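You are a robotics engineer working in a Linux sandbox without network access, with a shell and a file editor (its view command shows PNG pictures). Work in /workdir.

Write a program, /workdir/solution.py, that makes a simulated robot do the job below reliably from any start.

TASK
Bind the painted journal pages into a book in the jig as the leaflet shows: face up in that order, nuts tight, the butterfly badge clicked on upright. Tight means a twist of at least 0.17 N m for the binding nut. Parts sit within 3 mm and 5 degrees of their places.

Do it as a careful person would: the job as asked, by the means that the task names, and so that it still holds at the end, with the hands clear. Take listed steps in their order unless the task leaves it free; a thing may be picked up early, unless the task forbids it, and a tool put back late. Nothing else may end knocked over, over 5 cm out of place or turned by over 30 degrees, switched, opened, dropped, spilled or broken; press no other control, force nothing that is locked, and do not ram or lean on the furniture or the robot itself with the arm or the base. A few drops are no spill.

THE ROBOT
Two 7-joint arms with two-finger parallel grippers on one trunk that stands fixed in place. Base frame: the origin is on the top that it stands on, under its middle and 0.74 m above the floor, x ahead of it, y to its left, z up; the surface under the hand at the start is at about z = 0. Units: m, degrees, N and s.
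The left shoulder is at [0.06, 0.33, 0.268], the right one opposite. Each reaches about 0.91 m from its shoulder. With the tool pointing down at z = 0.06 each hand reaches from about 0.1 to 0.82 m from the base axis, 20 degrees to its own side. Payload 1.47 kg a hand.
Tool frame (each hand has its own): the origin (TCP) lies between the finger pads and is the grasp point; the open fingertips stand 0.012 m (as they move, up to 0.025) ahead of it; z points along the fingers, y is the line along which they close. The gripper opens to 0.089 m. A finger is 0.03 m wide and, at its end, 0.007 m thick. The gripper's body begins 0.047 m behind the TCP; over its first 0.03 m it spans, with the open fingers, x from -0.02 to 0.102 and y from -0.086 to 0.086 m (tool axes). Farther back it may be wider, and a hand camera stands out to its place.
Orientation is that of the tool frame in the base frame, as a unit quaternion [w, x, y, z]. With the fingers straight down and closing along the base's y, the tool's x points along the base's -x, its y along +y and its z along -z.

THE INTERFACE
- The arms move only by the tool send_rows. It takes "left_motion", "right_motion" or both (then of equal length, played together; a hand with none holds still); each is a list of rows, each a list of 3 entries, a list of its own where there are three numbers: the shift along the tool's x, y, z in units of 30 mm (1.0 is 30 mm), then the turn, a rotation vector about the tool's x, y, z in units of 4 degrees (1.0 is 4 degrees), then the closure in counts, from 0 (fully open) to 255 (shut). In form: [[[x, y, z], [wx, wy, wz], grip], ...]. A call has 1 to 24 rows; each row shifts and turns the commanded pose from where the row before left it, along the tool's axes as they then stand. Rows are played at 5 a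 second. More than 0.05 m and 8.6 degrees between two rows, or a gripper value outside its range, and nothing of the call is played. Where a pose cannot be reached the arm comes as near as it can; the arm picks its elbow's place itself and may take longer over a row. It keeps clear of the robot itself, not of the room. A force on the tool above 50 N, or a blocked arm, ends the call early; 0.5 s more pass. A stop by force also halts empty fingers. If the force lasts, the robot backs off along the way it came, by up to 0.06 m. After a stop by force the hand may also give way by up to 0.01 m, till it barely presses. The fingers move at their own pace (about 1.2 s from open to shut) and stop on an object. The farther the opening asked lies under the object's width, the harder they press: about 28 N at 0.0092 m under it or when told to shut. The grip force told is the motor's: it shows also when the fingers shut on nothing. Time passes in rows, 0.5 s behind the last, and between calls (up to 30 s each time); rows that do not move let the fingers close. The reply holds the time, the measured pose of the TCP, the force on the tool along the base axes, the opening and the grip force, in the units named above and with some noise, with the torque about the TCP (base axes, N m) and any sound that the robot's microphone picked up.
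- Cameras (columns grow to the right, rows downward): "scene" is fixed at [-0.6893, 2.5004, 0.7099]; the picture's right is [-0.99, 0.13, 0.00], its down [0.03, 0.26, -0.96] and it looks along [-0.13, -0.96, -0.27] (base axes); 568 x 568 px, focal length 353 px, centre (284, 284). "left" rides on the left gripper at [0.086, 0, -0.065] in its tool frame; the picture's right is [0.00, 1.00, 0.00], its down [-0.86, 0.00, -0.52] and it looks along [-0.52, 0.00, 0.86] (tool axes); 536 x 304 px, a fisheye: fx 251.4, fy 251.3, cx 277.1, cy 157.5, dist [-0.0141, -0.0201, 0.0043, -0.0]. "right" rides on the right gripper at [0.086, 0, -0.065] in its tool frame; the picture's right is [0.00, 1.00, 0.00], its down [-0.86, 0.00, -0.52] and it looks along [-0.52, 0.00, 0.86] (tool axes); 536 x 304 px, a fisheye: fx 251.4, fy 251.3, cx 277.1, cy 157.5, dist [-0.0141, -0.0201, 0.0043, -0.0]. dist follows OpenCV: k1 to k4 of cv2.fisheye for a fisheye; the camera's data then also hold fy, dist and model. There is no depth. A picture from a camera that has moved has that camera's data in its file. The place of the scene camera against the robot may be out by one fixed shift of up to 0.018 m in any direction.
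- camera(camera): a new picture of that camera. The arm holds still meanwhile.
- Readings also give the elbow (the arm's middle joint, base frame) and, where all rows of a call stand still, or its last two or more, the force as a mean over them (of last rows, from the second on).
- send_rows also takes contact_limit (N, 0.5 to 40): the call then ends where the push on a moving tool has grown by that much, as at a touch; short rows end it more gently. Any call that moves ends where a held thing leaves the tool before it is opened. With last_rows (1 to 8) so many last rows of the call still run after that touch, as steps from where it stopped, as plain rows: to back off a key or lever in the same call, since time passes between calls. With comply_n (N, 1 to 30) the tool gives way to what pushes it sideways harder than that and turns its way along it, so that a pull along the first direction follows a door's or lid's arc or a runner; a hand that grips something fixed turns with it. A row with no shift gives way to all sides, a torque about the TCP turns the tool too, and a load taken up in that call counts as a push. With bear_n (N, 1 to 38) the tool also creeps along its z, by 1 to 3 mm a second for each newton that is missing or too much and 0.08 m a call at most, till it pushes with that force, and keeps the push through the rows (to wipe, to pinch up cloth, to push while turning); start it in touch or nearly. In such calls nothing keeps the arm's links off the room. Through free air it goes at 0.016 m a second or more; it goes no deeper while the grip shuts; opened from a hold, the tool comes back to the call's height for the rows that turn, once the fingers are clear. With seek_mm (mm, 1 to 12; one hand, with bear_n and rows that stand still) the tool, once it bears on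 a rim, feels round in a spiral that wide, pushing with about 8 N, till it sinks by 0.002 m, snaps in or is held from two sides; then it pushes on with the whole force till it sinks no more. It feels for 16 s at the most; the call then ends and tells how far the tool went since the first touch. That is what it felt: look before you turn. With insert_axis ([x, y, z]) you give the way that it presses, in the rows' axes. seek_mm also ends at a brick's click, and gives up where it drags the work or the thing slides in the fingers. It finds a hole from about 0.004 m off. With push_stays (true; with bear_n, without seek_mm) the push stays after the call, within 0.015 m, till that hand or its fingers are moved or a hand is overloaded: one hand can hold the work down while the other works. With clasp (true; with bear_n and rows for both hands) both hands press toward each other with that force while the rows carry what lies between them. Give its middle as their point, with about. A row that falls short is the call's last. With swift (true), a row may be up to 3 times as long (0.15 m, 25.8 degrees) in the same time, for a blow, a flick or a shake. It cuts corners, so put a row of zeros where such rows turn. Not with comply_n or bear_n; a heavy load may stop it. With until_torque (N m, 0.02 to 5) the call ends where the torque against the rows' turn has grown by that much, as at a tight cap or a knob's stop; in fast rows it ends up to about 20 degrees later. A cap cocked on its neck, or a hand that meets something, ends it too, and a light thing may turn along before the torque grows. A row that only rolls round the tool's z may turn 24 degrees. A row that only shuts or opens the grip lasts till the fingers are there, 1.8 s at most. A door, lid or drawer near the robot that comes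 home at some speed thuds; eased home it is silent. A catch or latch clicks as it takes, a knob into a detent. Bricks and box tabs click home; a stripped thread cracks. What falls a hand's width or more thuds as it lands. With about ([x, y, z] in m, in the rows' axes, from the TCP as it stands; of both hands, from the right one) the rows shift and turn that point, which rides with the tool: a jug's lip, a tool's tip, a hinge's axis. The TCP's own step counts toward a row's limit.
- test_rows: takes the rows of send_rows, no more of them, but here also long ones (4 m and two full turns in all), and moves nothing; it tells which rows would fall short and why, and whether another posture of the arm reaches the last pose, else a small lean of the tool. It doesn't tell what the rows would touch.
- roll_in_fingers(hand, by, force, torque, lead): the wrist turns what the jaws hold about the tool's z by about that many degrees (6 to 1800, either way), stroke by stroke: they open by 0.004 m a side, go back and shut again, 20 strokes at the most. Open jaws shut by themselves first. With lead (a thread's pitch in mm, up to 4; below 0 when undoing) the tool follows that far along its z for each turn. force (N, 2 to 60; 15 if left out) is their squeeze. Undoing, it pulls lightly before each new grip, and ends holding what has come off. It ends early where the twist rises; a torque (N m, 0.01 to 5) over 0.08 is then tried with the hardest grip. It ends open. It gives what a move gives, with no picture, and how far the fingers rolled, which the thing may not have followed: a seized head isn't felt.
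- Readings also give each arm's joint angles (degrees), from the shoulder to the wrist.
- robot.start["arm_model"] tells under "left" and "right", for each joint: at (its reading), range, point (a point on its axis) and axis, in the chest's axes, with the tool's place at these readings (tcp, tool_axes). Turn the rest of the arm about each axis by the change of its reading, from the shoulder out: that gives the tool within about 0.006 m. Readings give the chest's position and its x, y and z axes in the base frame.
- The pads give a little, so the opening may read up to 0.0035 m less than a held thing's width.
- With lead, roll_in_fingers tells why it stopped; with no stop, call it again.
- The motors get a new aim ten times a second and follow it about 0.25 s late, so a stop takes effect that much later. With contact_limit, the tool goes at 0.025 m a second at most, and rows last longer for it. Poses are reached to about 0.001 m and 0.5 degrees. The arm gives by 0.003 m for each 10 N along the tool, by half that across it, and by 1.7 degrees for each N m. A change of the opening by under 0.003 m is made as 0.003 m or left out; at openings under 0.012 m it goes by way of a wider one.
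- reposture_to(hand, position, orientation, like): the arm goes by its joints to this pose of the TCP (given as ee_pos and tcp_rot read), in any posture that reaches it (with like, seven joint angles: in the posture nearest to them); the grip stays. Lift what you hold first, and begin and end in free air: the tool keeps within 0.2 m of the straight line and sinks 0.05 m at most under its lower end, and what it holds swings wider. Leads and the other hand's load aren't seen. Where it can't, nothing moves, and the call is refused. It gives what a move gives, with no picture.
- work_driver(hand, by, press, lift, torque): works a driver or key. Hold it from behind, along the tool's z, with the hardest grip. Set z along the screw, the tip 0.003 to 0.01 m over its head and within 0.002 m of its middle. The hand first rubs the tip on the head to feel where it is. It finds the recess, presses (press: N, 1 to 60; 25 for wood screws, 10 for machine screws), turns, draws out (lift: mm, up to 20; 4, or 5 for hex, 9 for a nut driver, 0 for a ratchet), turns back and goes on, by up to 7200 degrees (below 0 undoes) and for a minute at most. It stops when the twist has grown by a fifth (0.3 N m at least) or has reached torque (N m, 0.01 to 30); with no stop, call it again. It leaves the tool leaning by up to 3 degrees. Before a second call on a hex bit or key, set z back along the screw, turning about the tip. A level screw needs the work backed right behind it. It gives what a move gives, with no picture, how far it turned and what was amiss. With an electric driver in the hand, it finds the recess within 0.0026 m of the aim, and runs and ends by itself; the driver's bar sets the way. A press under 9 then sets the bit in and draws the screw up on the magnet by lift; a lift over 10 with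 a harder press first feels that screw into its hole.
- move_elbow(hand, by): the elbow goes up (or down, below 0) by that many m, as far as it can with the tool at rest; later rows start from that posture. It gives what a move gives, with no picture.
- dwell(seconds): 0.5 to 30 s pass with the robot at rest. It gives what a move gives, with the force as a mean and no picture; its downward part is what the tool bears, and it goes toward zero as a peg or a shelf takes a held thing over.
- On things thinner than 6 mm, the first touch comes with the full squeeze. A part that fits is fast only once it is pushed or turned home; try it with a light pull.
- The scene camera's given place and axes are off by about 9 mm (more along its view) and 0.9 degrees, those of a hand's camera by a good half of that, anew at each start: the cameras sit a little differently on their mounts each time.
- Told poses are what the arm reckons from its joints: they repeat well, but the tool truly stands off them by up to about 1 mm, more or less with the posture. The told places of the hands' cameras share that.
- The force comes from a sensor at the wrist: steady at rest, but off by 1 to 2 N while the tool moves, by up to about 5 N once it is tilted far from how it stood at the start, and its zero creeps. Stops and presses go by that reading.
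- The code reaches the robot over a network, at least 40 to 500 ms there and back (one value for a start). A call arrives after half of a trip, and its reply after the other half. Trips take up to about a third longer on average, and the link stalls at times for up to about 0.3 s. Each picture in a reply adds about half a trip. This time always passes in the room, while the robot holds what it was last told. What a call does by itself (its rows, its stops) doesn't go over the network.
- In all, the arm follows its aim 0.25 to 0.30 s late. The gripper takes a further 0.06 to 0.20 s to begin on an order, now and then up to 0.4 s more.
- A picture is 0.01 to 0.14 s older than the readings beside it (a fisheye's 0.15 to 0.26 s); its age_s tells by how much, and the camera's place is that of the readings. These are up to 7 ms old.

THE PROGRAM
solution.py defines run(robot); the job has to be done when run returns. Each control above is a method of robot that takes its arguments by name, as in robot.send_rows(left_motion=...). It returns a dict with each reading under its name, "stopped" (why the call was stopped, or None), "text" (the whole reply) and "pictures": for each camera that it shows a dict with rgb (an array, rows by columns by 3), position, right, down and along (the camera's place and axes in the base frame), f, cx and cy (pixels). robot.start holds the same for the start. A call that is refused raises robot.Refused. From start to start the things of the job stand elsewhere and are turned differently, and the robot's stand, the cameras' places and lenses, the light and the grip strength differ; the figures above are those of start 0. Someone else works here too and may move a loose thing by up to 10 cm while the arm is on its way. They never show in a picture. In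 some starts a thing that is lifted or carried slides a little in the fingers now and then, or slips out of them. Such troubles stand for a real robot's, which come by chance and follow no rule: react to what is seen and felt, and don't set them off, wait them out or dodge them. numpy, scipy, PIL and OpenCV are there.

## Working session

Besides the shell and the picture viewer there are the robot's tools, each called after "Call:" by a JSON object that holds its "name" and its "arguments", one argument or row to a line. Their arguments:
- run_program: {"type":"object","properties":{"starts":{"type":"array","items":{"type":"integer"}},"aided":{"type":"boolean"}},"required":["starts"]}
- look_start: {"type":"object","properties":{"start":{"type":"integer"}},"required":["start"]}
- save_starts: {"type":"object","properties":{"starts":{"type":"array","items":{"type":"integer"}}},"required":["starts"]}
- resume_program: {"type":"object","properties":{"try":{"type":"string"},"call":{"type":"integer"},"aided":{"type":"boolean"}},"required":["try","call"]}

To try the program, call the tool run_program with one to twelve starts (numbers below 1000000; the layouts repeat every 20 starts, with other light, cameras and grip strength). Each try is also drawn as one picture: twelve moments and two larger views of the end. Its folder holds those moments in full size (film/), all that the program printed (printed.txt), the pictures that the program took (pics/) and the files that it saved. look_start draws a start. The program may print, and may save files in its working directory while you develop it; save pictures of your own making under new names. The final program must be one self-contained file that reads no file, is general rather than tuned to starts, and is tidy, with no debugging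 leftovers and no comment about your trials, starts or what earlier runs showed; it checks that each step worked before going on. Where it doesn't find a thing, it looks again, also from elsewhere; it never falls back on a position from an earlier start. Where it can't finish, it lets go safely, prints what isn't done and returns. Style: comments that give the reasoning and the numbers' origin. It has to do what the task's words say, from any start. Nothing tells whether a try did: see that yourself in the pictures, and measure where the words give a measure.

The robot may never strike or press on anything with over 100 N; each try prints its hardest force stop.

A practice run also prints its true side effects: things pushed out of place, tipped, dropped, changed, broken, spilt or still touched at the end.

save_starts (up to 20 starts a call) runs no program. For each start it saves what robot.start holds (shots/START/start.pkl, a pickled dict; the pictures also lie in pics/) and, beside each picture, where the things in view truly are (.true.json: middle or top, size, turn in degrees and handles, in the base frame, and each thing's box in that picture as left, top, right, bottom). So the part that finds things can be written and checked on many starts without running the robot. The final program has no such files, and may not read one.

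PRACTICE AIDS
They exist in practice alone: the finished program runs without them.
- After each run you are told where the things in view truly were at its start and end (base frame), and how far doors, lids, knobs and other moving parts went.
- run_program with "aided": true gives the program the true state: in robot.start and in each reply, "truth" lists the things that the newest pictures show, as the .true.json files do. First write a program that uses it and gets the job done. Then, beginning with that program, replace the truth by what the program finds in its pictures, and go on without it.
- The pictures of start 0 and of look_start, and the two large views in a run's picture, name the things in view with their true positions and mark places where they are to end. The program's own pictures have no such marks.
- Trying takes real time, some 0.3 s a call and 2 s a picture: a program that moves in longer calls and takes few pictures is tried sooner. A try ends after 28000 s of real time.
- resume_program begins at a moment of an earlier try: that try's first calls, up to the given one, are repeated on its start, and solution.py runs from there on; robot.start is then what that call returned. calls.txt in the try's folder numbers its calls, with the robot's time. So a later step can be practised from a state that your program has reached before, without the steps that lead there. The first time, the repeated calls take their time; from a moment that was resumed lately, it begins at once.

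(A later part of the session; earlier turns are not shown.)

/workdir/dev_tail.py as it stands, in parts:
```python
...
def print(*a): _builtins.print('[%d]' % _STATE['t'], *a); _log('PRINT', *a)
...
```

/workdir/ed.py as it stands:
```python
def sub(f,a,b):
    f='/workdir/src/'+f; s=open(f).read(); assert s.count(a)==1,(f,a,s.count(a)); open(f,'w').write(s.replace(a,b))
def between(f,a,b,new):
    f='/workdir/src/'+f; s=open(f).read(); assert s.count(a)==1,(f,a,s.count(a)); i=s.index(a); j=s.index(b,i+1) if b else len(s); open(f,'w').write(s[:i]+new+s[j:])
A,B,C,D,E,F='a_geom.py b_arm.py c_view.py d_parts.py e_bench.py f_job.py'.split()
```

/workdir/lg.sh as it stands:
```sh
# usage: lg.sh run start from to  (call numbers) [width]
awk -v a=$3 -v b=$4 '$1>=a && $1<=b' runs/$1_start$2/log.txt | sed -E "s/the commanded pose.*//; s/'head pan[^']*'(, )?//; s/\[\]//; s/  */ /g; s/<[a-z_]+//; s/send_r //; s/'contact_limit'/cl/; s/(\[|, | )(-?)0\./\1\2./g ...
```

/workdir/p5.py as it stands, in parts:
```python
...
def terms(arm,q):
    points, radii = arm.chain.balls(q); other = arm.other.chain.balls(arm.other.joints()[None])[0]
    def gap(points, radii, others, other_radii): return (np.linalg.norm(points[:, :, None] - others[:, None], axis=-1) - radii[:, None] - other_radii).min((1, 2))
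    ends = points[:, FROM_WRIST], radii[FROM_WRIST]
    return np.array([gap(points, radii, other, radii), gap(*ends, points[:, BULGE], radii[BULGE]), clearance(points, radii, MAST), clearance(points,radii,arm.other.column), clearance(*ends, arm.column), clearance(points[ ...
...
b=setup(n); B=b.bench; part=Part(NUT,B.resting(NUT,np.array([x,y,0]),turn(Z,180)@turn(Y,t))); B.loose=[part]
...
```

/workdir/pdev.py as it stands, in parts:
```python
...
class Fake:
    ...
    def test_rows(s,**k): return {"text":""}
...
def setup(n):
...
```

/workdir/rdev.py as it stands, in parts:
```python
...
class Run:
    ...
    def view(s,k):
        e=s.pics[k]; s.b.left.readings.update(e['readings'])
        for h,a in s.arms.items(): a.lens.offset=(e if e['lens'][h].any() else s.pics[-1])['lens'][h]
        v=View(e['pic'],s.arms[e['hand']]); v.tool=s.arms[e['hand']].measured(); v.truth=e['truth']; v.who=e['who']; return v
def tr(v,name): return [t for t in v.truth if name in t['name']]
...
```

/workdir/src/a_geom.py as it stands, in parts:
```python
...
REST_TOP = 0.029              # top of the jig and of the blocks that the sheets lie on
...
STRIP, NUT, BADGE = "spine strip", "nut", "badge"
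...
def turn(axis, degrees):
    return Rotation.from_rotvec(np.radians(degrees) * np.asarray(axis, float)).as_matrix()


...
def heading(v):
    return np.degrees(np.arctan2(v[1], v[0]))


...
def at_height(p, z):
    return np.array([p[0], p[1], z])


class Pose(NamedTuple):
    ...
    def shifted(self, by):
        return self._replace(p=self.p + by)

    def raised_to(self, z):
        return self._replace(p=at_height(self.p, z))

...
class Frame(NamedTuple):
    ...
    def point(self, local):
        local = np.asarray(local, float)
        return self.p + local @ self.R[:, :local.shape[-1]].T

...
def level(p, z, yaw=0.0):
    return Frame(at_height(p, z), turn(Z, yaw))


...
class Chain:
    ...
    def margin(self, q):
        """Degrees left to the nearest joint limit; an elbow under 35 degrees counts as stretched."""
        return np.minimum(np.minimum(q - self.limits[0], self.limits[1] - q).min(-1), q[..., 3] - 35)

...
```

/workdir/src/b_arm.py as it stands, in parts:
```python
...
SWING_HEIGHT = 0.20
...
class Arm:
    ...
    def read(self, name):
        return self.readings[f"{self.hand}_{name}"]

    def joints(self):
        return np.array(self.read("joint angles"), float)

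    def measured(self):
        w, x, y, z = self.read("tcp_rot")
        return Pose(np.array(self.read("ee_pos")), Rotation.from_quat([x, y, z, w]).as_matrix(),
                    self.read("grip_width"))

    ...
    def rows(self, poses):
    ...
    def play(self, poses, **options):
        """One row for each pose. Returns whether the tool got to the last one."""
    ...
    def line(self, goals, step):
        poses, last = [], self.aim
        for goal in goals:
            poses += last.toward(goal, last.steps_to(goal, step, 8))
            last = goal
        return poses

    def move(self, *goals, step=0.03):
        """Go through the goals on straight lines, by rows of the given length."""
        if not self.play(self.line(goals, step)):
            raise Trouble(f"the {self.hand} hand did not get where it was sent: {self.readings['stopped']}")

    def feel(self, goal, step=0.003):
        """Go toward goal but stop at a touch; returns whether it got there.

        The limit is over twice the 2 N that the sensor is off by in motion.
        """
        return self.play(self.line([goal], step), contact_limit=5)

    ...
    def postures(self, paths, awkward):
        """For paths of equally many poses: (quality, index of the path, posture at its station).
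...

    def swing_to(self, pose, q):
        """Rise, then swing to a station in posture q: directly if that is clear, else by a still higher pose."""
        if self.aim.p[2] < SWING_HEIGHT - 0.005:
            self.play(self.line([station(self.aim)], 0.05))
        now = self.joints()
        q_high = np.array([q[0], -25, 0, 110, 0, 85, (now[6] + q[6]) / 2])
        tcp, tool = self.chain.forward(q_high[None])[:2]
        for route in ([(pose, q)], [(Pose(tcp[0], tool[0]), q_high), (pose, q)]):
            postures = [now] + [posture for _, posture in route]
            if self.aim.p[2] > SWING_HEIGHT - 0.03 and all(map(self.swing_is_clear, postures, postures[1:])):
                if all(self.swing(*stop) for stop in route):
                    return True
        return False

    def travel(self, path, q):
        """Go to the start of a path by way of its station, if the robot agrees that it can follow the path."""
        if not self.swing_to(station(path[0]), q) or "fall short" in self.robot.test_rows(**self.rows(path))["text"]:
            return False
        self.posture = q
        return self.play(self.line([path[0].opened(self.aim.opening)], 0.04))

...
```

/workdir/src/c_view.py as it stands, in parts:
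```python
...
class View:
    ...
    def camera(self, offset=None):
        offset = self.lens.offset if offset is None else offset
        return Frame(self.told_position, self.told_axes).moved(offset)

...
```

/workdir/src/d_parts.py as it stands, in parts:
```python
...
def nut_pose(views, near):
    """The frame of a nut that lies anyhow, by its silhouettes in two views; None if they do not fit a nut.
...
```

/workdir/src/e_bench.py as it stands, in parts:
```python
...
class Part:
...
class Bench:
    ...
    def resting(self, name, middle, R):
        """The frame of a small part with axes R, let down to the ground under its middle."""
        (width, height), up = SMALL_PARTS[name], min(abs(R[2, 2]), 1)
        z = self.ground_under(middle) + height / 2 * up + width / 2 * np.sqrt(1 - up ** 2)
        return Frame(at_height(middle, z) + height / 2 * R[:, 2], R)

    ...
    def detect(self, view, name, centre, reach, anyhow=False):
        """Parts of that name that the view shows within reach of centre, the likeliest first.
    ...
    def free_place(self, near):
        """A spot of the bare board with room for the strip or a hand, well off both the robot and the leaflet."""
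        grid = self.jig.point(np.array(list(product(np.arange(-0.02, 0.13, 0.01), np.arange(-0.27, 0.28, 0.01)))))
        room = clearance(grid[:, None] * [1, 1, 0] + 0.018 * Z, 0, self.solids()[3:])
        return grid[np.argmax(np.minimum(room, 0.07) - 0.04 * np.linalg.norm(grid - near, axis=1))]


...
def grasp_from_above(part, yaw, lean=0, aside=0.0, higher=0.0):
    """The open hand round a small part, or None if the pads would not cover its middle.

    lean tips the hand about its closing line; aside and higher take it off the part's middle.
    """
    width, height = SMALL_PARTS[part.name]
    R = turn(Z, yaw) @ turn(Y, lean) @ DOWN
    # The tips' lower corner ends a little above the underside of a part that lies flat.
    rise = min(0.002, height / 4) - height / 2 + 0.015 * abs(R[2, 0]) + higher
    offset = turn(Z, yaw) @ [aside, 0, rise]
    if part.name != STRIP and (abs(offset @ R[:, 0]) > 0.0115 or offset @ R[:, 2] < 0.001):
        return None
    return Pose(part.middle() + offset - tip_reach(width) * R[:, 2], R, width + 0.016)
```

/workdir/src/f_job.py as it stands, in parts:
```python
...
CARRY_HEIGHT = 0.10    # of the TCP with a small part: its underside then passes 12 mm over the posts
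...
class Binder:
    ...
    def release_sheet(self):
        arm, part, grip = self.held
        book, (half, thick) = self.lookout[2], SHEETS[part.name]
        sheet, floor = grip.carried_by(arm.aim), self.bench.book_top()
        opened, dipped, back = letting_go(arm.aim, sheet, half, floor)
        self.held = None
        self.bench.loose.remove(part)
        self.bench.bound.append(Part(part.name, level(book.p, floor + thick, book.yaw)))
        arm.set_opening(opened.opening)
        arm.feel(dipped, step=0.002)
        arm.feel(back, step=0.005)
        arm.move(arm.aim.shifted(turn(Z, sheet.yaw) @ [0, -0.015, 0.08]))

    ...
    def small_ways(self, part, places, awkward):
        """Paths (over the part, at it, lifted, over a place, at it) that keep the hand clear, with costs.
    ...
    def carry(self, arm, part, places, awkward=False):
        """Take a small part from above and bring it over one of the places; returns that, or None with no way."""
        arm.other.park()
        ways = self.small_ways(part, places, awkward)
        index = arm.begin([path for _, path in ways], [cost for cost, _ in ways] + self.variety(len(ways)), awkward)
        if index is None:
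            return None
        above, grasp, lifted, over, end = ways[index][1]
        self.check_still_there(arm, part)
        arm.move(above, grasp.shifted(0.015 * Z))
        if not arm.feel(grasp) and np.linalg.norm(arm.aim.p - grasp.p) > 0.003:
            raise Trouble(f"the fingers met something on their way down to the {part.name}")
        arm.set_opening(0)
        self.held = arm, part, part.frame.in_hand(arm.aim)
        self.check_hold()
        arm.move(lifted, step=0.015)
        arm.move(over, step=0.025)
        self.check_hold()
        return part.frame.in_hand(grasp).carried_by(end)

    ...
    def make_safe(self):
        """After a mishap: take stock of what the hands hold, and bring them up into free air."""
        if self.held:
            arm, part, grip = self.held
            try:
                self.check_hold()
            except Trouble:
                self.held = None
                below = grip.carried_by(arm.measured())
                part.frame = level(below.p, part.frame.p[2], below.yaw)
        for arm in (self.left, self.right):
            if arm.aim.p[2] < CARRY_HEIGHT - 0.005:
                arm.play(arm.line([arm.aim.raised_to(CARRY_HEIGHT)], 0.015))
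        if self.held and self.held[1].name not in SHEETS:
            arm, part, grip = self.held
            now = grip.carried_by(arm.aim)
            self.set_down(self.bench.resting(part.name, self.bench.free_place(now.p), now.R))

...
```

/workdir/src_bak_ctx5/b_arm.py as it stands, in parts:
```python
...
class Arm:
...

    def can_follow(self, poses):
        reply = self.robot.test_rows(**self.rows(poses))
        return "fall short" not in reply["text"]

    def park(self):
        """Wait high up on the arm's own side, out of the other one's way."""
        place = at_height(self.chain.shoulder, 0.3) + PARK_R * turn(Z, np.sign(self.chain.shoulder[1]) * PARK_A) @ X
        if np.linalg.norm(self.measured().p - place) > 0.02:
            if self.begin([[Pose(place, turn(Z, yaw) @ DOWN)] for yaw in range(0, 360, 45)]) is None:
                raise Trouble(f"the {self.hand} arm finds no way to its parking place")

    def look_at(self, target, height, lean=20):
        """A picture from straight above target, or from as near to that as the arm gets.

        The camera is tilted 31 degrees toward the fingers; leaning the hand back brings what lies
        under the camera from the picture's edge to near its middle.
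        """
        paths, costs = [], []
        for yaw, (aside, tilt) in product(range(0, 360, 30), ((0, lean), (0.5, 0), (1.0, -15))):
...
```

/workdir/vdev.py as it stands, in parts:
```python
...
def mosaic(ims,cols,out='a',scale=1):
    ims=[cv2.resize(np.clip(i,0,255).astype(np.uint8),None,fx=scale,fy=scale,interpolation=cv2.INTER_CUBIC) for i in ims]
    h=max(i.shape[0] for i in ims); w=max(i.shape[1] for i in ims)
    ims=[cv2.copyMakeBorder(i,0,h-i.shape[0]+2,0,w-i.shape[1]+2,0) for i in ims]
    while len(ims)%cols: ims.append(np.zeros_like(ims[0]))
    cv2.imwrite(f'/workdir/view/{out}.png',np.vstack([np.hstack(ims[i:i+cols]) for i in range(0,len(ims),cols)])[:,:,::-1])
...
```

View /workdir/runs/028_start9/film.png

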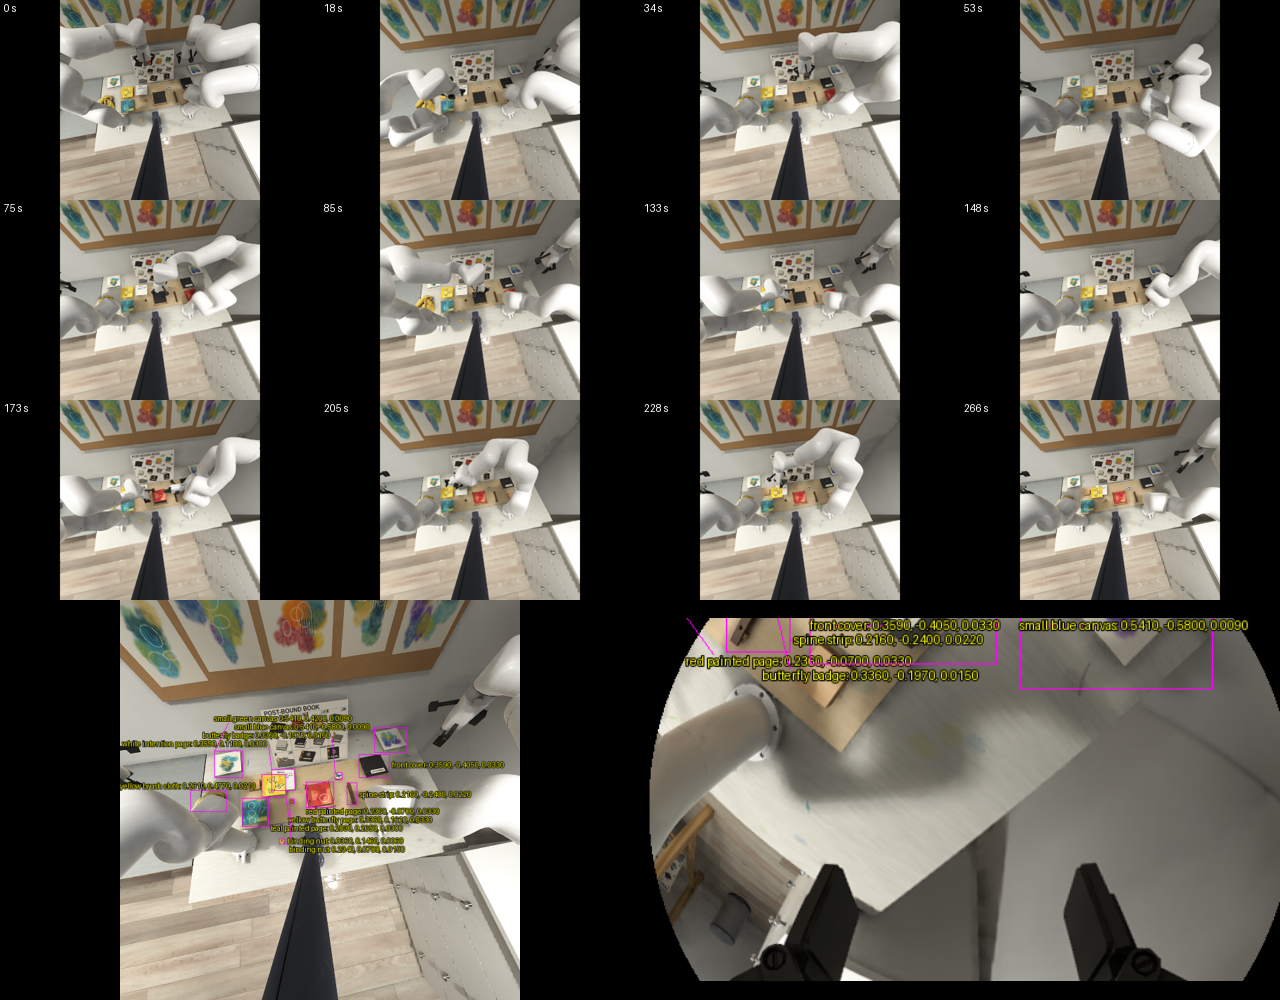

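```bash
cd /workdir && cat > r8.py <<'EOF'
from rdev import *
exec(open('p5.py').read().split("from pdev import *")[1].split("n=int(")[0])
print('other bulge mast othercol owncol things | margin')
for run,s in ((28,2),(28,18),(28,1),(28,4),(28,12),(28,10),(28,19),(26,2),(26,7)):
    R=Run(run,s); ks=[k for k,p in enumerate(R.pics) if p['who'].startswith(('bind_sheet','sheet_lies'))]
    for k in ks[:5]:
        v=R.view(k); a=R.b.right; q=a.joints()[None]
        print(run,s,k,a.measured().p,q[0].astype(int),(terms(a,q)[0]*1000).astype(int),int(a.chain.margin(q)[0]))
EOF
python3 r8.py; grep -h "would meet\|out of reach\|fall short\|REFUSED" runs/028_start*/log.txt | sed -E 's/^ *[0-9]+ +[0-9.]+ //; s/\[[-0-9. ]+\]//g; s/[0-9.]+//g' | cut -c1-190 | sort | uniq -c | sort -rn | head -20
```

```text
other bulge mast othercol owncol things | margin
28 2 22 [ 0.3116 -0.1289  0.1427] [-22 -15  23 165  81  74 -59] [121  80 197 452  90 151] 15
28 2 29 [ 0.24   -0.1264  0.0946] [ -5 -11   6 175  83  69 -71] [130  55 190 420  44 101] 5
28 18 22 [ 0.261  -0.1786  0.1425] [-36 -25  20 172  67  85 -62] [121  53 181 475  58 151] 8
28 18 30 [ 0.2362 -0.1724  0.0847] [-23  -9  10 175  72  71 -76] [123  50 203 459  44  92] 5
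28 1 24 [ 0.2861 -0.0291  0.1431] [ -2 -16  30 165 105  63 -56] [120  71 194 352  90 151] 15
28 1 31 [ 0.2836 -0.034   0.1449] [ -7 -19  35 166 105  66 -56] [125  62 192 355  84 152] 14
28 1 38 [ 0.2844 -0.0302  0.1431] [ 49 -15 -20 165 102  50 -60] [121 125 206 352  90 151] 15
28 1 45 [ 0.2849 -0.0301  0.1434] [ 33 -15  -4 165 104  53 -59] [121 108 203 352  88 152] 15
28 1 52 [ 0.2837 -0.0312  0.1461] [  0 -18  28 166 105  62 -56] [121  70 194 352  84 155] 14
28 4 22 [ 0.2856 -0.1281  0.1426] [-23 -22  24 170  81  77 -59] [117  59 191 438  68 152] 10
28 4 28 [ 0.2863 -0.1325  0.1449] [-17 -21  17 169  79  75 -58] [121  68 191 442  70 154] 11
28 4 35 [ 0.2867 -0.1281  0.143 ] [ 29 -22 -29 170  72  59 -55] [118 113 201 439  68 152] 10
28 4 41 [ 0.2849 -0.1275  0.1436] [ 13 -21 -12 171  76  64 -56] [118  93 198 438  63 153] 9
28 4 47 [ 0.2846 -0.1315  0.1466] [-21 -23  21 170  80  77 -58] [121  61 190 441  66 156] 10
28 12 22 [ 0.2857 -0.1277  0.1417] [-23 -21  24 170  82  77 -59] [118  58 192 438  67 150] 10
28 12 30 [ 0.286  -0.132   0.1437] [-17 -21  17 170  79  75 -58] [122  66 191 442  67 152] 10
28 12 36 [ 0.2855 -0.1294  0.1416] [ 29 -23 -29 171  73  58 -55] [119 107 201 439  62 150] 9
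28 12 42 [ 0.2857 -0.128   0.1434] [ 14 -21 -13 171  76  64 -57] [118  95 198 438  64 152] 10
28 12 48 [ 0.2855 -0.1322  0.1472] [-21 -23  20 170  80  77 -58] [122  61 190 442  66 156] 10
28 10 22 [ 0.2867 -0.2295  0.1427] [-42 -14  15 163  57  84 -65] [120  94 207 493  98 151] 17
28 10 32 [ 0.2863 -0.2326  0.1445] [ -5 -15 -22 164  51  77 -60] [123 129 194 488  93 153] 16
28 10 42 [ 0.2871 -0.2298  0.1435] [ 13 -19 -41 165  48  71 -56] [120 141 198 490  89 152] 15
28 10 48 [ 0.2855 -0.2287  0.1435] [ -3 -16 -23 165  52  76 -60] [118 128 194 488  90 152] 15
28 10 54 [ 0.2868 -0.2318  0.1467] [-37 -14   9 163  56  84 -64] [122 100 206 490  98 154] 17
28 19 22 [ 0.2843 -0.1287  0.1424] [-23 -22  24 170  81  77 -58] [118  58 191 439  67 152] 10
28 19 28 [ 0.2868 -0.1326  0.1449] [-19 -21  18 170  79  75 -58] [122  66 191 443  69 154] 11
28 19 36 [ 0.2855 -0.1283  0.142 ] [ 28 -24 -27 171  74  57 -55] [117 103 201 438  60 152] 9
28 19 43 [ 0.2846 -0.1285  0.1444] [ 13 -22 -12 171  76  64 -56] [118  94 198 438  63 154] 9
28 19 49 [ 0.285  -0.1325  0.1467] [-20 -23  19 170  80  76 -58] [122  61 190 442  65 155] 10
26 2 24 [ 0.3119 -0.1295  0.1421] [-22 -15  23 165  80  74 -58] [121  81 197 452  92 151] 15
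26 2 30 [ 0.3119 -0.1359  0.1459] [ -5 -15   4 165  76  70 -58] [127 101 194 457  91 155] 15
26 2 36 [ 0.311  -0.128   0.1414] [ 27 -16 -26 166  76  61 -57] [119 128 200 450  87 150] 14
26 2 43 [ 0.3116 -0.1278  0.1438] [ 11 -15 -10 165  77  66 -58] [119 115 198 450  90 153] 15
26 2 50 [ 0.313  -0.1389  0.1461] [-21 -10  17 161  74  76 -59] [131  99 201 462 109 151] 19
26 7 23 [ 0.2834 -0.227   0.1409] [-42 -14  15 165  58  84 -65] [124  89 205 493  92 149] 15
26 7 29 [ 0.2606 -0.2331  0.145 ] [  0 -25 -34 170  44  74 -56] [125 114 192 488  65 153] 10
26 7 35 [ 0.2821 -0.2317  0.1433] [ 14 -21 -43 167  46  71 -56] [129 137 198 490  83 151] 13
26 7 41 [ 0.2351 -0.2288  0.1441] [ -3 -30 -34 174  39  75 -53] [118  91 189 488  46 153] 6
26 7 48 [ 0.2828 -0.2305  0.1468] [-40 -16  12 165  57  84 -65] [127  92 200 489  90 155] 15
     80 look_at<examine send_r r  [, -, ] w  F [, -, ]  ["right hand out of reach, approached as far as the arm can: row  (row : the arm would meet the robot's body; short by  m and  degrees)"]
     72 look_at<examine send_r r  [, -, ] w  F [-, , ]  ["right hand out of reach, approached as far as the arm can: row  (row : the arm would meet the robot's body; short by  m and  degrees)"]
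     10  send_r r  [, -, ] w  F [, -, ]  ["right hand out of reach, approached as far as the arm can: row  (row : the arm would meet the robot's body; short by  m and  degrees)"]
      9 make_safe send_r r  [, -, ] w  F [, -, ]  ["right hand out of reach, approached as far as the arm can: row  (row : the arm would meet the robot's body; short by  m and  degrees)"]
      9 carry<bring_into_the_open reposture_to REFUSED it found no way there; nothing moved
      8 make_safe send_r r  [, -, ] w  F [-, , ]  ["right hand out of reach, approached as far as the arm can: row  (row : the arm would meet the robot's body; short by  m and  degrees)"]
      5  send_r r  [, -, ] w  F [-, , ]  ["right hand out of reach, approached as far as the arm can: row  (row : the arm would meet the robot's body; short by  m and  degrees)"]
      4 look_at<examine send_r r  [, -, ] w  F [, , ]  ["right hand out of reach, approached as far as the arm can: row  (row : the arm would meet the robot's body; short by  m and  degrees)"]
      4  send_r r  [, -, ] w  F [, , ]  ["right hand out of reach, approached as far as the arm can: row  (row : the arm would meet the robot's body; short by  m and  degrees)"]
      2 look_at<examine send_r r  [, -, ] w  F [-, , -]  ["right hand out of reach, approached as far as the arm can: row  (row : the arm would meet the robot's body; short by  m and  degrees)"]
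      2 look_at<examine send_r r  [, -, ] w  F [, , -]  ["right hand out of reach, approached as far as the arm can: row  (row : the arm would meet the robot's body; short by  m and  degrees)"]
      1 release_sheet<bind_sheet send_r r  [, -, ] w  F [-, , ]  ["right hand out of reach, approached as far as the arm can: row  (row : the arm would meet the robot's body; short by  m and  degree
      1 release_sheet<bind_sheet send_r r  [, -, ] w  F [, -, ]  ["right hand out of reach, approached as far as the arm can: row  (row : the arm would meet the robot's body; short by  m and  degree
      1 make_safe send_r r  [, -, ] w  F [, , ]  ["right hand out of reach, approached as far as the arm can: row  (row : the arm would meet the robot's body; short by  m and  degrees)"]
      1 make_safe send_r l  [, , ] w  F [-, -, -]  ["left hand out of reach, approached as far as the arm can: row  (row : the arm would meet the robot's body; short by  m and  degrees)"]
      1 carry<bring_into_the_open test_rows left hand would fall short: row ,  (row : the arm would meet the robot's body; short by  m and  degrees; another posture of the arm reaches the last pose)
      1 carry<bring_into_the_open send_r l  [, , ] w  F [-, -, -]  ["left hand out of reach, approached as far as the arm can: row  (row : the arm would meet the robot's body; short by  m and  degre
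      1  send_r r  [, -, ] w  F [, , -]  ["right hand out of reach, approached as far as the arm can: row  (row : the arm would meet the robot's body; short by  m and  degrees)"]
```

```bash
cd /workdir && n=$(grep "PRINT.*neither" runs/028_start4/log.txt | head -1 | awk '{print $1}'); sh lg.sh 028 4 $((n-16)) $n 230; echo; n=$(grep "PRINT.*did not get" runs/028_start19/log.txt | head -1 | awk '{print $1}'); sh lg.sh 028 19 $((n-14)) $((n+3)) 230
```

```text
 407 664.5 look_at r [.2804 -.5751 .3006] w .0 F [-.1 .2 .0] 
 408 667.8 look_at repost l [.22 .2613 .1994] w .0888 F [-.5 .6 -1.3] [70 -54 -37 154 -22 94 -157] 
 410 669.0 look_at l [.2196 .2622 .0809] w .0888 F [-.4 .7 -1.1] 
 412 670.1 look_at camera left #56
 412 670.1 fit examine [.1707 .2906 .011 ] y-0.0 tilt0.0 sh0.46 | TRUE bindin [.17 .291 .011] y131.0 t37 z[-.003 .026]
 413 671.7 look_at l [.2197 .2617 .2005] w .0888 F [-.5 .2 -1.0] 
 414 673.2 look_at repost l [.2289 .3809 .2003] w .0888 F [-.3 .6 -.9] [44 -61 -44 153 -29 100 -154] 
 416 674.4 look_at l [.2283 .3807 .0802] w .0888 F [-.7 .8 -1.3] 
 418 675.5 look_at camera left #57
 419 677.6 carry l [.2293 .3803 .1996] w .0888 F [-.7 .7 -1.0] 
 420 679.0 carry repost l [.2797 .5757 .3002] w .0888 F [-.2 .6 .4] [25 -54 -48 129 -37 93 -145] 
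 422 679.9 carry l [.2799 .5749 .3002] w .0888 F [-.6 .8 .4] 
 422 679.9 PRINT neither hand can take the nut where it lies

 455 785.6 carry reposture_to REFUSED it found no way there; nothing moved
 456 788.8 carry repost l [.147 -.0349 .4331] w .0889 F [-.1 .0 -.3] [76 -25 1 110 0 85 -145] 
 457 793.7 carry repost l [.1633 .3533 .1999] w .0889 F [-.4 -.3 -.3] [76 -49 -51 153 156 -82 -135] 
 458 793.7 carry test_rows left hand would fall short: row 1 2 (row 1: the arm would meet the robot's body; short by .01 m and .0 degrees; another posture of the arm reaches the last pose)
 459 793.7 carry reposture_to REFUSED it found no way there; nothing moved
 460 798.9 carry repost l [.3158 .0543 .4327] w .0889 F [.3 .1 .3] [46 -25 1 110 1 85 -51] 
 461 801.4 carry repost l [.1635 .3529 .1998] w .0889 F [-.5 -.4 -.1] [43 -76 -34 162 -23 109 30] 
 463 803.1 carry l [.1634 .3528 .0691] w .0889 F [-.9 -.7 .0] 
 465 804.3 check_still_there camera left #62
 466 806.9 carry l [.1635 .3535 .049] w .0405 F [.7 -.3 -.2] 
 467 808.6 carry l {cl: 5} [.163 .3534 .0331] w .0405 F [-.8 -.2 -.2] 
 468 810.1 carry l [.1631 .3534 .0332] w .0235 F [-1.1 -.1 .3] 
 469 811.0 carry l [.1634 .3534 .0392] w .0235 F [-.3 -.4 -.9] ["left hand out of reach approached as far as the arm can: row 1 (row 1: the arm would meet the robot's body; short by .008 m and .0 degrees)"]
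 469 811.0 PRINT the left hand did not get where it was sent: None
 470 812.0 make_safe l [.1634 .3534 .0392] w .0235 F [-.3 -.3 -.8] ["left hand out of reach approached as far as the arm can: row 1 (row 1: the arm would meet the robot's body; short by .012 m and .0 degrees)"]
 471 814.5 set_down l [.2623 .2093 .0545] w .0235 F [-.6 -.8 -.7] 
 472 816.9 set_down l {cl: 5} [.2613 .2102 .0421] w .0235 F [-.5 -.6 -.8] ["stopped in row 8 (left hand): the force on the tool changed by as much as was asked; 
```

```bash
cd /workdir && cat > r9.py <<'EOF'
from rdev import *
for s in (1,4,8,19):
    R=Run(28,s)
    for k,p in enumerate(R.pics[:-1]):
        if p['who'].startswith('look_at') and R.pics[k+1]['who'].startswith('look_at') and k>45:
            V=[R.view(k),R.view(k+1)]; c=V[0].camera().p
            if not tr(V[0],'nut'): continue
            t=min(tr(V[0],'nut'),key=lambda t:np.linalg.norm(np.array(t['centre'])[:2]-c[:2]))
            F=nut_pose(V,at_height(t['centre'],.0055))
            print(s,k,c,V[1].camera().p,t['centre'],t['tilt'],'->',None if F is None else (F.point([0,0,-.0055]),round(np.degrees(np.arccos(F.R[2,2]))),round(heading(F.R[:,2]))))
R=Run(28,4); print(R.b.bench.jig)
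mosaic([R.view(k).rgb for k in (56,57)],2) if 0 else 0
im=np.hstack([R.view(k).rgb for k in (56,57)]); cv2.imwrite('view/a.png',np.uint8(im[...,::-1]))
EOF
python3 r9.py
```

```text
1 61 [0.1622 0.391  0.1731] [0.1165 0.4688 0.173 ] [0.166, 0.392, 0.01] 27 -> (array([0.167 , 0.392 , 0.0128]), 25, 180)
1 64 [0.2687 0.3122 0.1844] [0.3153 0.2326 0.1821] [0.266, 0.309, 0.015] 0 -> None
4 56 [0.1724 0.2945 0.1674] [0.1714 0.3853 0.1668] [0.17, 0.291, 0.011] 37 -> (array([0.1697, 0.2905, 0.012 ]), 35, 175)
4 59 [0.1696 0.2937 0.1716] [0.1713 0.3849 0.1672] [0.17, 0.291, 0.011] 37 -> (array([0.1697, 0.2903, 0.0113]), 35, 175)
4 62 [0.1695 0.2937 0.1721] [0.1717 0.3852 0.1671] [0.17, 0.291, 0.011] 37 -> (array([0.1696, 0.2902, 0.0116]), 35, 175)
4 65 [0.1694 0.294  0.1718] [0.1688 0.3847 0.1671] [0.17, 0.291, 0.011] 37 -> (array([0.1697, 0.2904, 0.0116]), 35, 175)
4 68 [0.169  0.293  0.1721] [0.1717 0.3849 0.1673] [0.17, 0.291, 0.011] 37 -> (array([0.1696, 0.2903, 0.0114]), 35, 175)
4 71 [0.1702 0.294  0.172 ] [0.1692 0.3848 0.1673] [0.17, 0.291, 0.011] 37 -> (array([0.1697, 0.2906, 0.0122]), 35, 180)
4 74 [0.1695 0.2937 0.1719] [0.1686 0.3851 0.1674] [0.17, 0.291, 0.011] 37 -> (array([0.1696, 0.2904, 0.0113]), 35, 175)
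4 77 [0.1695 0.294  0.1718] [0.1718 0.3857 0.1673] [0.17, 0.291, 0.011] 37 -> (array([0.1696, 0.2905, 0.0114]), 35, 175)
8 79 [0.1765 0.2816 0.1773] [0.2483 0.3279 0.1685] [0.169, 0.286, 0.011] 32 -> (array([0.1687, 0.2861, 0.0113]), 30, 180)
8 85 [0.2695 0.2161 0.1775] [0.3378 0.2328 0.1783] [0.335, 0.228, 0.015] 0 -> None
8 89 [0.3061 0.1605 0.1771] [0.3258 0.2123 0.1775] [0.324, 0.204, 0.015] 0 -> None
8 92 [0.2879 0.1315 0.1771] [0.3799 0.1301 0.1771] [0.286, 0.129, 0.015] 0 -> None
19 60 [0.1749 0.3557 0.1834] [0.1248 0.4342 0.1744] [0.167, 0.354, 0.011] 28 -> (array([0.1669, 0.3532, 0.0119]), 30, 175)
Frame(p=array([ 0.2852, -0.0202,  0.029 ]), R=array([[ 1.    , -0.0033,  0.    ],
       [ 0.0033,  1.    ,  0.    ],
       [ 0.    ,  0.    ,  1.    ]]))
```

View /workdir/view/a.png

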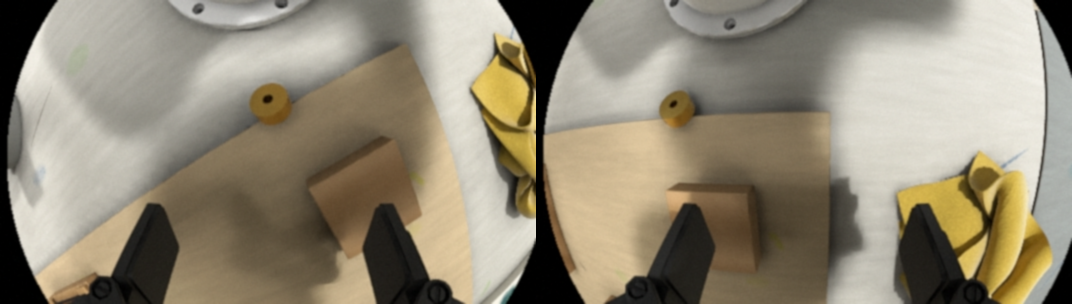

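```bash
cd /workdir && python3 - <<'EOF'
from ed import *
sub(A,'''        """Degrees left to the nearest joint limit; an elbow under 35 degrees counts as stretched."""
        return np.minimum(np.minimum(q - self.limits[0], self.limits[1] - q).min(-1), q[..., 3] - 35)''',
'''        """Degrees left to the nearest joint limit. The elbow counts as stretched at 35 degrees; at 175
        the forearm meets the shoulder, and there each degree is a long way for the hand."""
        ends = np.minimum(q - self.limits[0], self.limits[1] - q)[..., [0, 1, 2, 4, 5, 6]]
        return np.minimum.reduce([ends.min(-1), q[..., 3] - 35, 2 * (175 - q[..., 3])])''')
between(B,'''    def swing_to(self, pose, q):''','''        now = self.joints()''','''    def can_follow(self, poses):
        return "fall short" not in self.robot.test_rows(**self.rows(poses))["text"]

    def lift_to(self, z, step=0.05):
        """Rise to height z: straight, or aslant where the arm is too folded or too stretched for that."""
        if self.aim.p[2] > z - 0.005 or self.play(self.line([self.aim.raised_to(z)], step)) or self.readings["stopped"]:
            return
        away = turn(Z, heading(self.aim.p - 0.27 * self.aim.R[:, 2] - self.chain.shoulder)) @ X   # of the wrist
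        for slant in (0.4, -0.4, 1, -1, 2):
            goal = self.aim.shifted((z - self.aim.p[2]) * (Z + slant * away))
            if self.can_follow([goal]):
                self.feel(goal, step=0.02)
                return

    def swing_to(self, pose, q):
        """Rise, then swing to a station in posture q: directly if that is clear, else by a still higher pose."""
        self.lift_to(SWING_HEIGHT)
''')
sub(B,'''or "fall short" in self.robot.test_rows(**self.rows(path))["text"]:''','''or not self.can_follow(path):''')
sub(F,'''        arm.move(arm.aim.shifted(turn(Z, sheet.yaw) @ [0, -0.015, 0.08]))''','''        arm.play([arm.aim.shifted(turn(Z, sheet.yaw) @ [0, -0.01, 0.015])])
        arm.lift_to(0.15)''')
sub(F,'''        arm.move(lifted, step=0.015)
''','''        arm.lift_to(CARRY_HEIGHT, step=0.015)
''')
sub(F,"above, grasp, lifted, over, end = ways","above, grasp, _, over, end = ways")
sub(F,'''            if arm.aim.p[2] < CARRY_HEIGHT - 0.005:
                arm.play(arm.line([arm.aim.raised_to(CARRY_HEIGHT)], 0.015))
''','''            arm.lift_to(CARRY_HEIGHT, step=0.015)
''')
EOF
cat > p8.py <<'EOF'
exec(open('p5.py').read().split("n=int(")[0])
import itertools
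for n,x,y,t0 in ((4,.17,.291,37),(16,.165,.352,25),(19,.167,.354,29),(1,.166,.392,27),(8,.169,.286,33)):
  b=setup(n); B=b.bench; J=B.jig.p; o=''
  for dx,t,az in itertools.product((-.002,0,.001),(t0//5*5,t0//5*5+5),(175,185)):
    B.jig=level(J+[dx,0,0],REST_TOP); part=Part(NUT,B.resting(NUT,np.array([x,y,0]),turn(Z,az)@turn(Y,t))); B.loose=[part]
    spot=B.free_place(part.frame.p); places=[B.resting(NUT,spot,turn(Z,y)@turn(Y,t)) for y in range(0,360,90) for t in (0,20,40,140,160,180)]
    ways=b.small_ways(part,places,True); r=b.left.postures([p for _,p in ways],True)
    o+=' %d:%s'%(len(ways),'%.2f'%max(c[0] for c in r) if r else '.')
  print(n,o,flush=True)
EOF
python3 p8.py
```

```text
4  33:. 33:. 36:0.24 36:0.28 45:0.56 45:0.49 45:0.56 45:0.49 54:0.56 51:0.49 57:0.85 54:0.85
16  54:0.65 54:0.48 54:0.35 54:0.44 54:0.64 54:0.48 54:0.41 54:0.48 54:0.64 54:0.48 54:0.41 54:0.48
19  42:0.41 45:0.48 45:0.41 48:0.48 51:0.41 54:0.48 51:0.41 54:0.48 51:0.41 54:0.48 51:0.41 54:0.48
1  51:0.56 51:0.49 51:0.56 51:0.49 54:0.61 54:0.62 54:0.56 54:0.49 54:0.65 54:0.62 54:0.56 54:0.49
8  27:. 27:. 36:. 36:-0.17 48:0.54 45:0.47 54:0.54 51:0.47 54:0.54 51:0.47 54:0.54 51:0.47
```

```bash
cd /workdir && python3 - <<'EOF'
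from ed import *
sub(E,"> 0.0115 or offset @ R[:, 2] < 0.001)","> 0.013 or offset @ R[:, 2] < 0.0003)")
EOF
sed -i 's/(-.002,0,.001)/(-.003,-.002,0)/' p8.py; python3 p8.py; n=$(grep "PRINT.*no spine" runs/028_start8/log.txt | head -1 | awk '{print $1}'); sh lg.sh 028 8 $((n-75)) $n 200 | grep -v "survey" ; echo; n=$(grep "PRINT.*does not hold" runs/028_start8/log.txt | head -1 | awk '{print $1}'); sh lg.sh 028 8 $((n-34)) $((n)) 200 | grep -v "look_at [lr]"
```

```text
4  48:0.56 48:0.49 54:0.85 54:0.85 54:0.85 54:0.85 54:0.85 54:0.85 54:0.85 54:0.85 57:0.85 54:0.85
16  54:0.67 57:0.70 54:0.38 57:0.45 54:0.67 57:0.77 54:0.38 57:0.45 54:0.66 57:0.77 54:0.35 57:0.44
19  54:0.63 57:0.77 54:0.38 57:0.45 54:0.63 57:0.77 54:0.34 57:0.45 54:0.65 57:0.77 54:0.41 57:0.48
1  54:0.65 54:0.63 54:0.61 54:0.55 54:0.61 54:0.63 54:0.61 54:0.55 54:0.61 54:0.64 54:0.61 54:0.55
8  36:0.53 36:0.42 54:0.85 54:0.85 51:0.53 48:0.42 57:0.85 54:0.85 57:0.53 54:0.42 57:0.85 54:0.85
 317 421.9 thread_sheet r [.2872 -.0938 .0879] w .0028 F [1.6 -.1 -.6] 
 319 423.0 see_held_sheet camera left #49
 319 423.0 fit see_held_sheet [ .286 -.0187 .076 ] y0.1 tilt10.4 sh0.85 | TRUE front [.286 -.019 .076] y-90.0 t11 z[.06 .092]
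 320 425.1 thread_sheet r {cl: 5} [.2869 -.0936 .0771] w .0028 F [1.4 .0 -.1] 
 322 426.2 see_held_sheet camera left #50
 322 426.2 fit see_held_sheet [ .2864 -.0184 .0655] y0.2 tilt10.2 sh0.80 | TRUE front [.286 -.019 .066] y-90.0 t10 z[.05 .082]
 323 428.1 thread_sheet r {cl: 5} [.2872 -.0934 .0684] w .0028 F [1.5 -.1 .2] 
 324 429.7 release_sheet r [.2872 -.0934 .0684] w .0121 F [1.6 -.1 .1] 
 325 430.9 release_sheet r {cl: 5} [.2872 -.0913 .0662] w .0121 F [1.2 -.1 .5] 
 326 432.9 release_sheet r {cl: 5} [.2871 -.1167 .0666] w .0121 F [1.4 .0 .5] 
 327 434.4 release_sheet r [.2867 -.1322 .1465] w .0121 F [.8 .1 .2] 
 329 435.7 bind_sheet camera left #51
 329 435.7 fit bind_sheet [ .2858 -.0187 .0452] y-0.1 tilt0.4 sh0.85 | TRUE white [.287 -.019 .041] y-90.0 t0 z[.039 .042]
 329 435.7 PRINT done: lay the front cover on the posts
 330 437.2 look_at l [.2851 .0882 .1999] w .0887 F [-.1 -.6 -.1] 
 331 439.0 look_at repost l [.2792 .5751 .2993] w .0887 F [.1 -.6 -.3] [-49 -30 1 133 1 77 -94] 
 333 440.0 look_at l [.28 .5749 .2998] w .0887 F [.3 -.8 .1] 
 334 441.2 look_at r [.2864 -.1321 .2] w .0121 F [1.2 .0 .3] 
 335 443.3 look_at repost r [.2841 -.0224 .2] w .0121 F [-.2 .1 .1] [45 -26 4 151 22 41 -57] 
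 337 444.7 look_at r [.2848 -.023 .1062] w .0121 F [.5 .1 .2] 
 338 446.7 look_at r [.2844 -.023 .1065] w .0883 F [.2 .2 .5] 
 340 447.9 look_at camera right #52
 388 530.8 look_at repost r [.2809 -.0011 .2] w .0883 F [.6 -.1 .4] [49 -22 2 149 21 39 -53] 
 390 532.1 look_at r [.2814 -.0025 .1194] w .0883 F [-.1 -.1 .6] 
 392 533.3 look_at camera right #61
 392 533.3 PRINT no spine strip is to be seen

 553 922.2 look_at camera left #80
 554 924.8 carry l [.2738 .2804 .1998] w .0887 F [.0 -.9 -.1] 
 555 930.7 carry repost l [.1674 .2862 .2] w .0887 F [.0 -.8 -.9] [95 -48 -53 150 160 -77 -116] 
 557 932.5 carry l [.1666 .2866 .072] w .0887 F [.0 -1.1 -.7] 
 559 933.6 check_still_there camera left #81
 560 935.7 carry l [.1669 .2863 .0513] w .0397 F [-.4 -.8 -.3] 
 561 937.3 carry l {cl: 5} [.1671 .2859 .0359] w .0397 F [-.6 -.8 -.4] 
 562 938.9 carry l [.167 .2859 .0358] w .0239 F [-.4 -.8 -.6] 
 563 940.5 carry l [.1671 .2859 .0998] w .0239 F [-.3 -.8 -1.1] 
 564 942.4 carry l [.2682 .2103 .0995] w .0239 F [-.4 -.8 -1.2] 
 565 943.7 set_down l [.2681 .2105 .0547] w .0239 F [-.1 -.8 -1.2] 
 566 946.2 set_down l {cl: 5} [.2682 .2105 .043] w .0239 F [-.2 -.7 -1.0] ["stopped in row 8 (left hand): the force on the tool changed by as much as was asked; 
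 567 947.4 let_go l [.2682 .2106 .0431] w .036 F [-.1 -.8 -.6] 
 568 948.7 let_go l [.2685 .2107 .0833] w .036 F [-.4 -.9 -.9] 
 575 956.5 look_at camera left #82
 575 956.5 fit examine [.2658 .2116 .02 ] y0.0 tilt0.0 sh0.86 | TRUE bindin [.267 .21 .015] y-125.0 t0 z[.009 .02]
 576 958.7 carry l [.2124 .1812 .2] w .0883 F [.1 -.8 .1] 
 577 963.2 carry repost l [.2656 .2114 .2002] w .0883 F [-.1 -1.1 -.2] [79 -64 -39 158 -35 81 -56] 
 579 964.8 carry l [.2651 .212 .0725] w .0883 F [-.3 -.8 .2] 
 581 965.9 check_still_there camera left #83
 582 968.3 carry l [.2657 .2115 .051] w .04 F [.0 -.7 .2] 
 583 970.0 carry l {cl: 5} [.2655 .2114 .0359] w .0397 F [.0 -.6 .1] 
 584 971.4 carry l [.2655 .2114 .0359] w .0 F [-.3 -.7 .0] 
 584 971.4 PRINT the left hand does not hold the nut
```

```bash
cd /workdir && cat > r10.py <<'EOF'
from rdev import *
R=Run(28,8); B=R.b.bench
print([t['centre'] for t in tr(R.view(83),'nut')])
for k in list(range(8))+list(range(53,61)):
    v=R.view(k); o=B.detect(v,STRIP,v.camera().p,(.22,.3))
    print(k,R.pics[k]['hand'],[(round(p.score,2),p.frame.p.round(3),round(p.frame.yaw)) for p in o], len(tr(v,'strip')))
R2=Run(28,16)
ims=[R.view(k).rgb for k in (4,5,57,58)]+[R2.view(k).rgb for k in (0,1,2,4,5)]
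cv2.imwrite('view/a.png',np.uint8(np.vstack([np.hstack(ims[i:i+3]) for i in (0,3,6)])[...,::-1]))
EOF
python3 r10.py
```

```text
[[0.322, 0.032, 0.055], [0.267, 0.21, 0.015]]
0 left [(np.float32(1.25), array([0.284, 0.036, 0.037]), 0), (np.float32(0.93), array([0.408, 0.363, 0.037]), -3), (np.float32(0.69), array([0.256, 0.245, 0.037]), 3)] 1
1 left [(np.float32(1.39), array([0.408, 0.365, 0.037]), -3), (np.float32(1.27), array([0.42 , 0.366, 0.014]), -3), (np.float32(1.13), array([0.25 , 0.366, 0.037]), 0), (np.float32(0.72), array([0.429, 0.315, 0.014]), 27)] 1
2 left [(np.float32(1.13), array([ 0.263, -0.177,  0.037]), 0)] 1
3 left [(np.float32(1.28), array([0.251, 0.369, 0.037]), 3)] 1
4 right [(np.float32(1.22), array([ 0.25 , -0.3  ,  0.037]), 3), (np.float32(1.2), array([ 0.267, -0.189,  0.024]), 0), (np.float32(0.7), array([ 0.41 , -0.403,  0.037]), 3), (np.float32(0.69), array([ 0.365, -0.029,  0.024]), -90)] 1
5 right [(np.float32(1.07), array([ 0.266, -0.189,  0.024]), 0), (np.float32(0.82), array([ 0.368, -0.358,  0.037]), -87), (np.float32(0.72), array([ 0.296, -0.099,  0.024]), 0)] 1
6 right [(np.float32(1.29), array([ 0.25 , -0.299,  0.037]), 6), (np.float32(1.23), array([ 0.267, -0.189,  0.024]), 0)] 1
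7 right [(np.float32(1.05), array([ 0.266, -0.181,  0.014]), 0), (np.float32(0.92), array([ 0.27 , -0.201,  0.037]), 0)] 1
53 left [(np.float32(0.97), array([0.345, 0.029, 0.014]), -15)] 1
54 left [] 1
55 left [(np.float32(0.91), array([0.283, 0.037, 0.014]), 0), (np.float32(0.76), array([0.336, 0.031, 0.024]), -12)] 1
56 left [] 1
57 right [(np.float32(1.06), array([ 0.267, -0.189,  0.024]), 0)] 1
58 right [(np.float32(1.03), array([ 0.266, -0.189,  0.024]), 0)] 1
59 right [] 1
60 right [] 1
```

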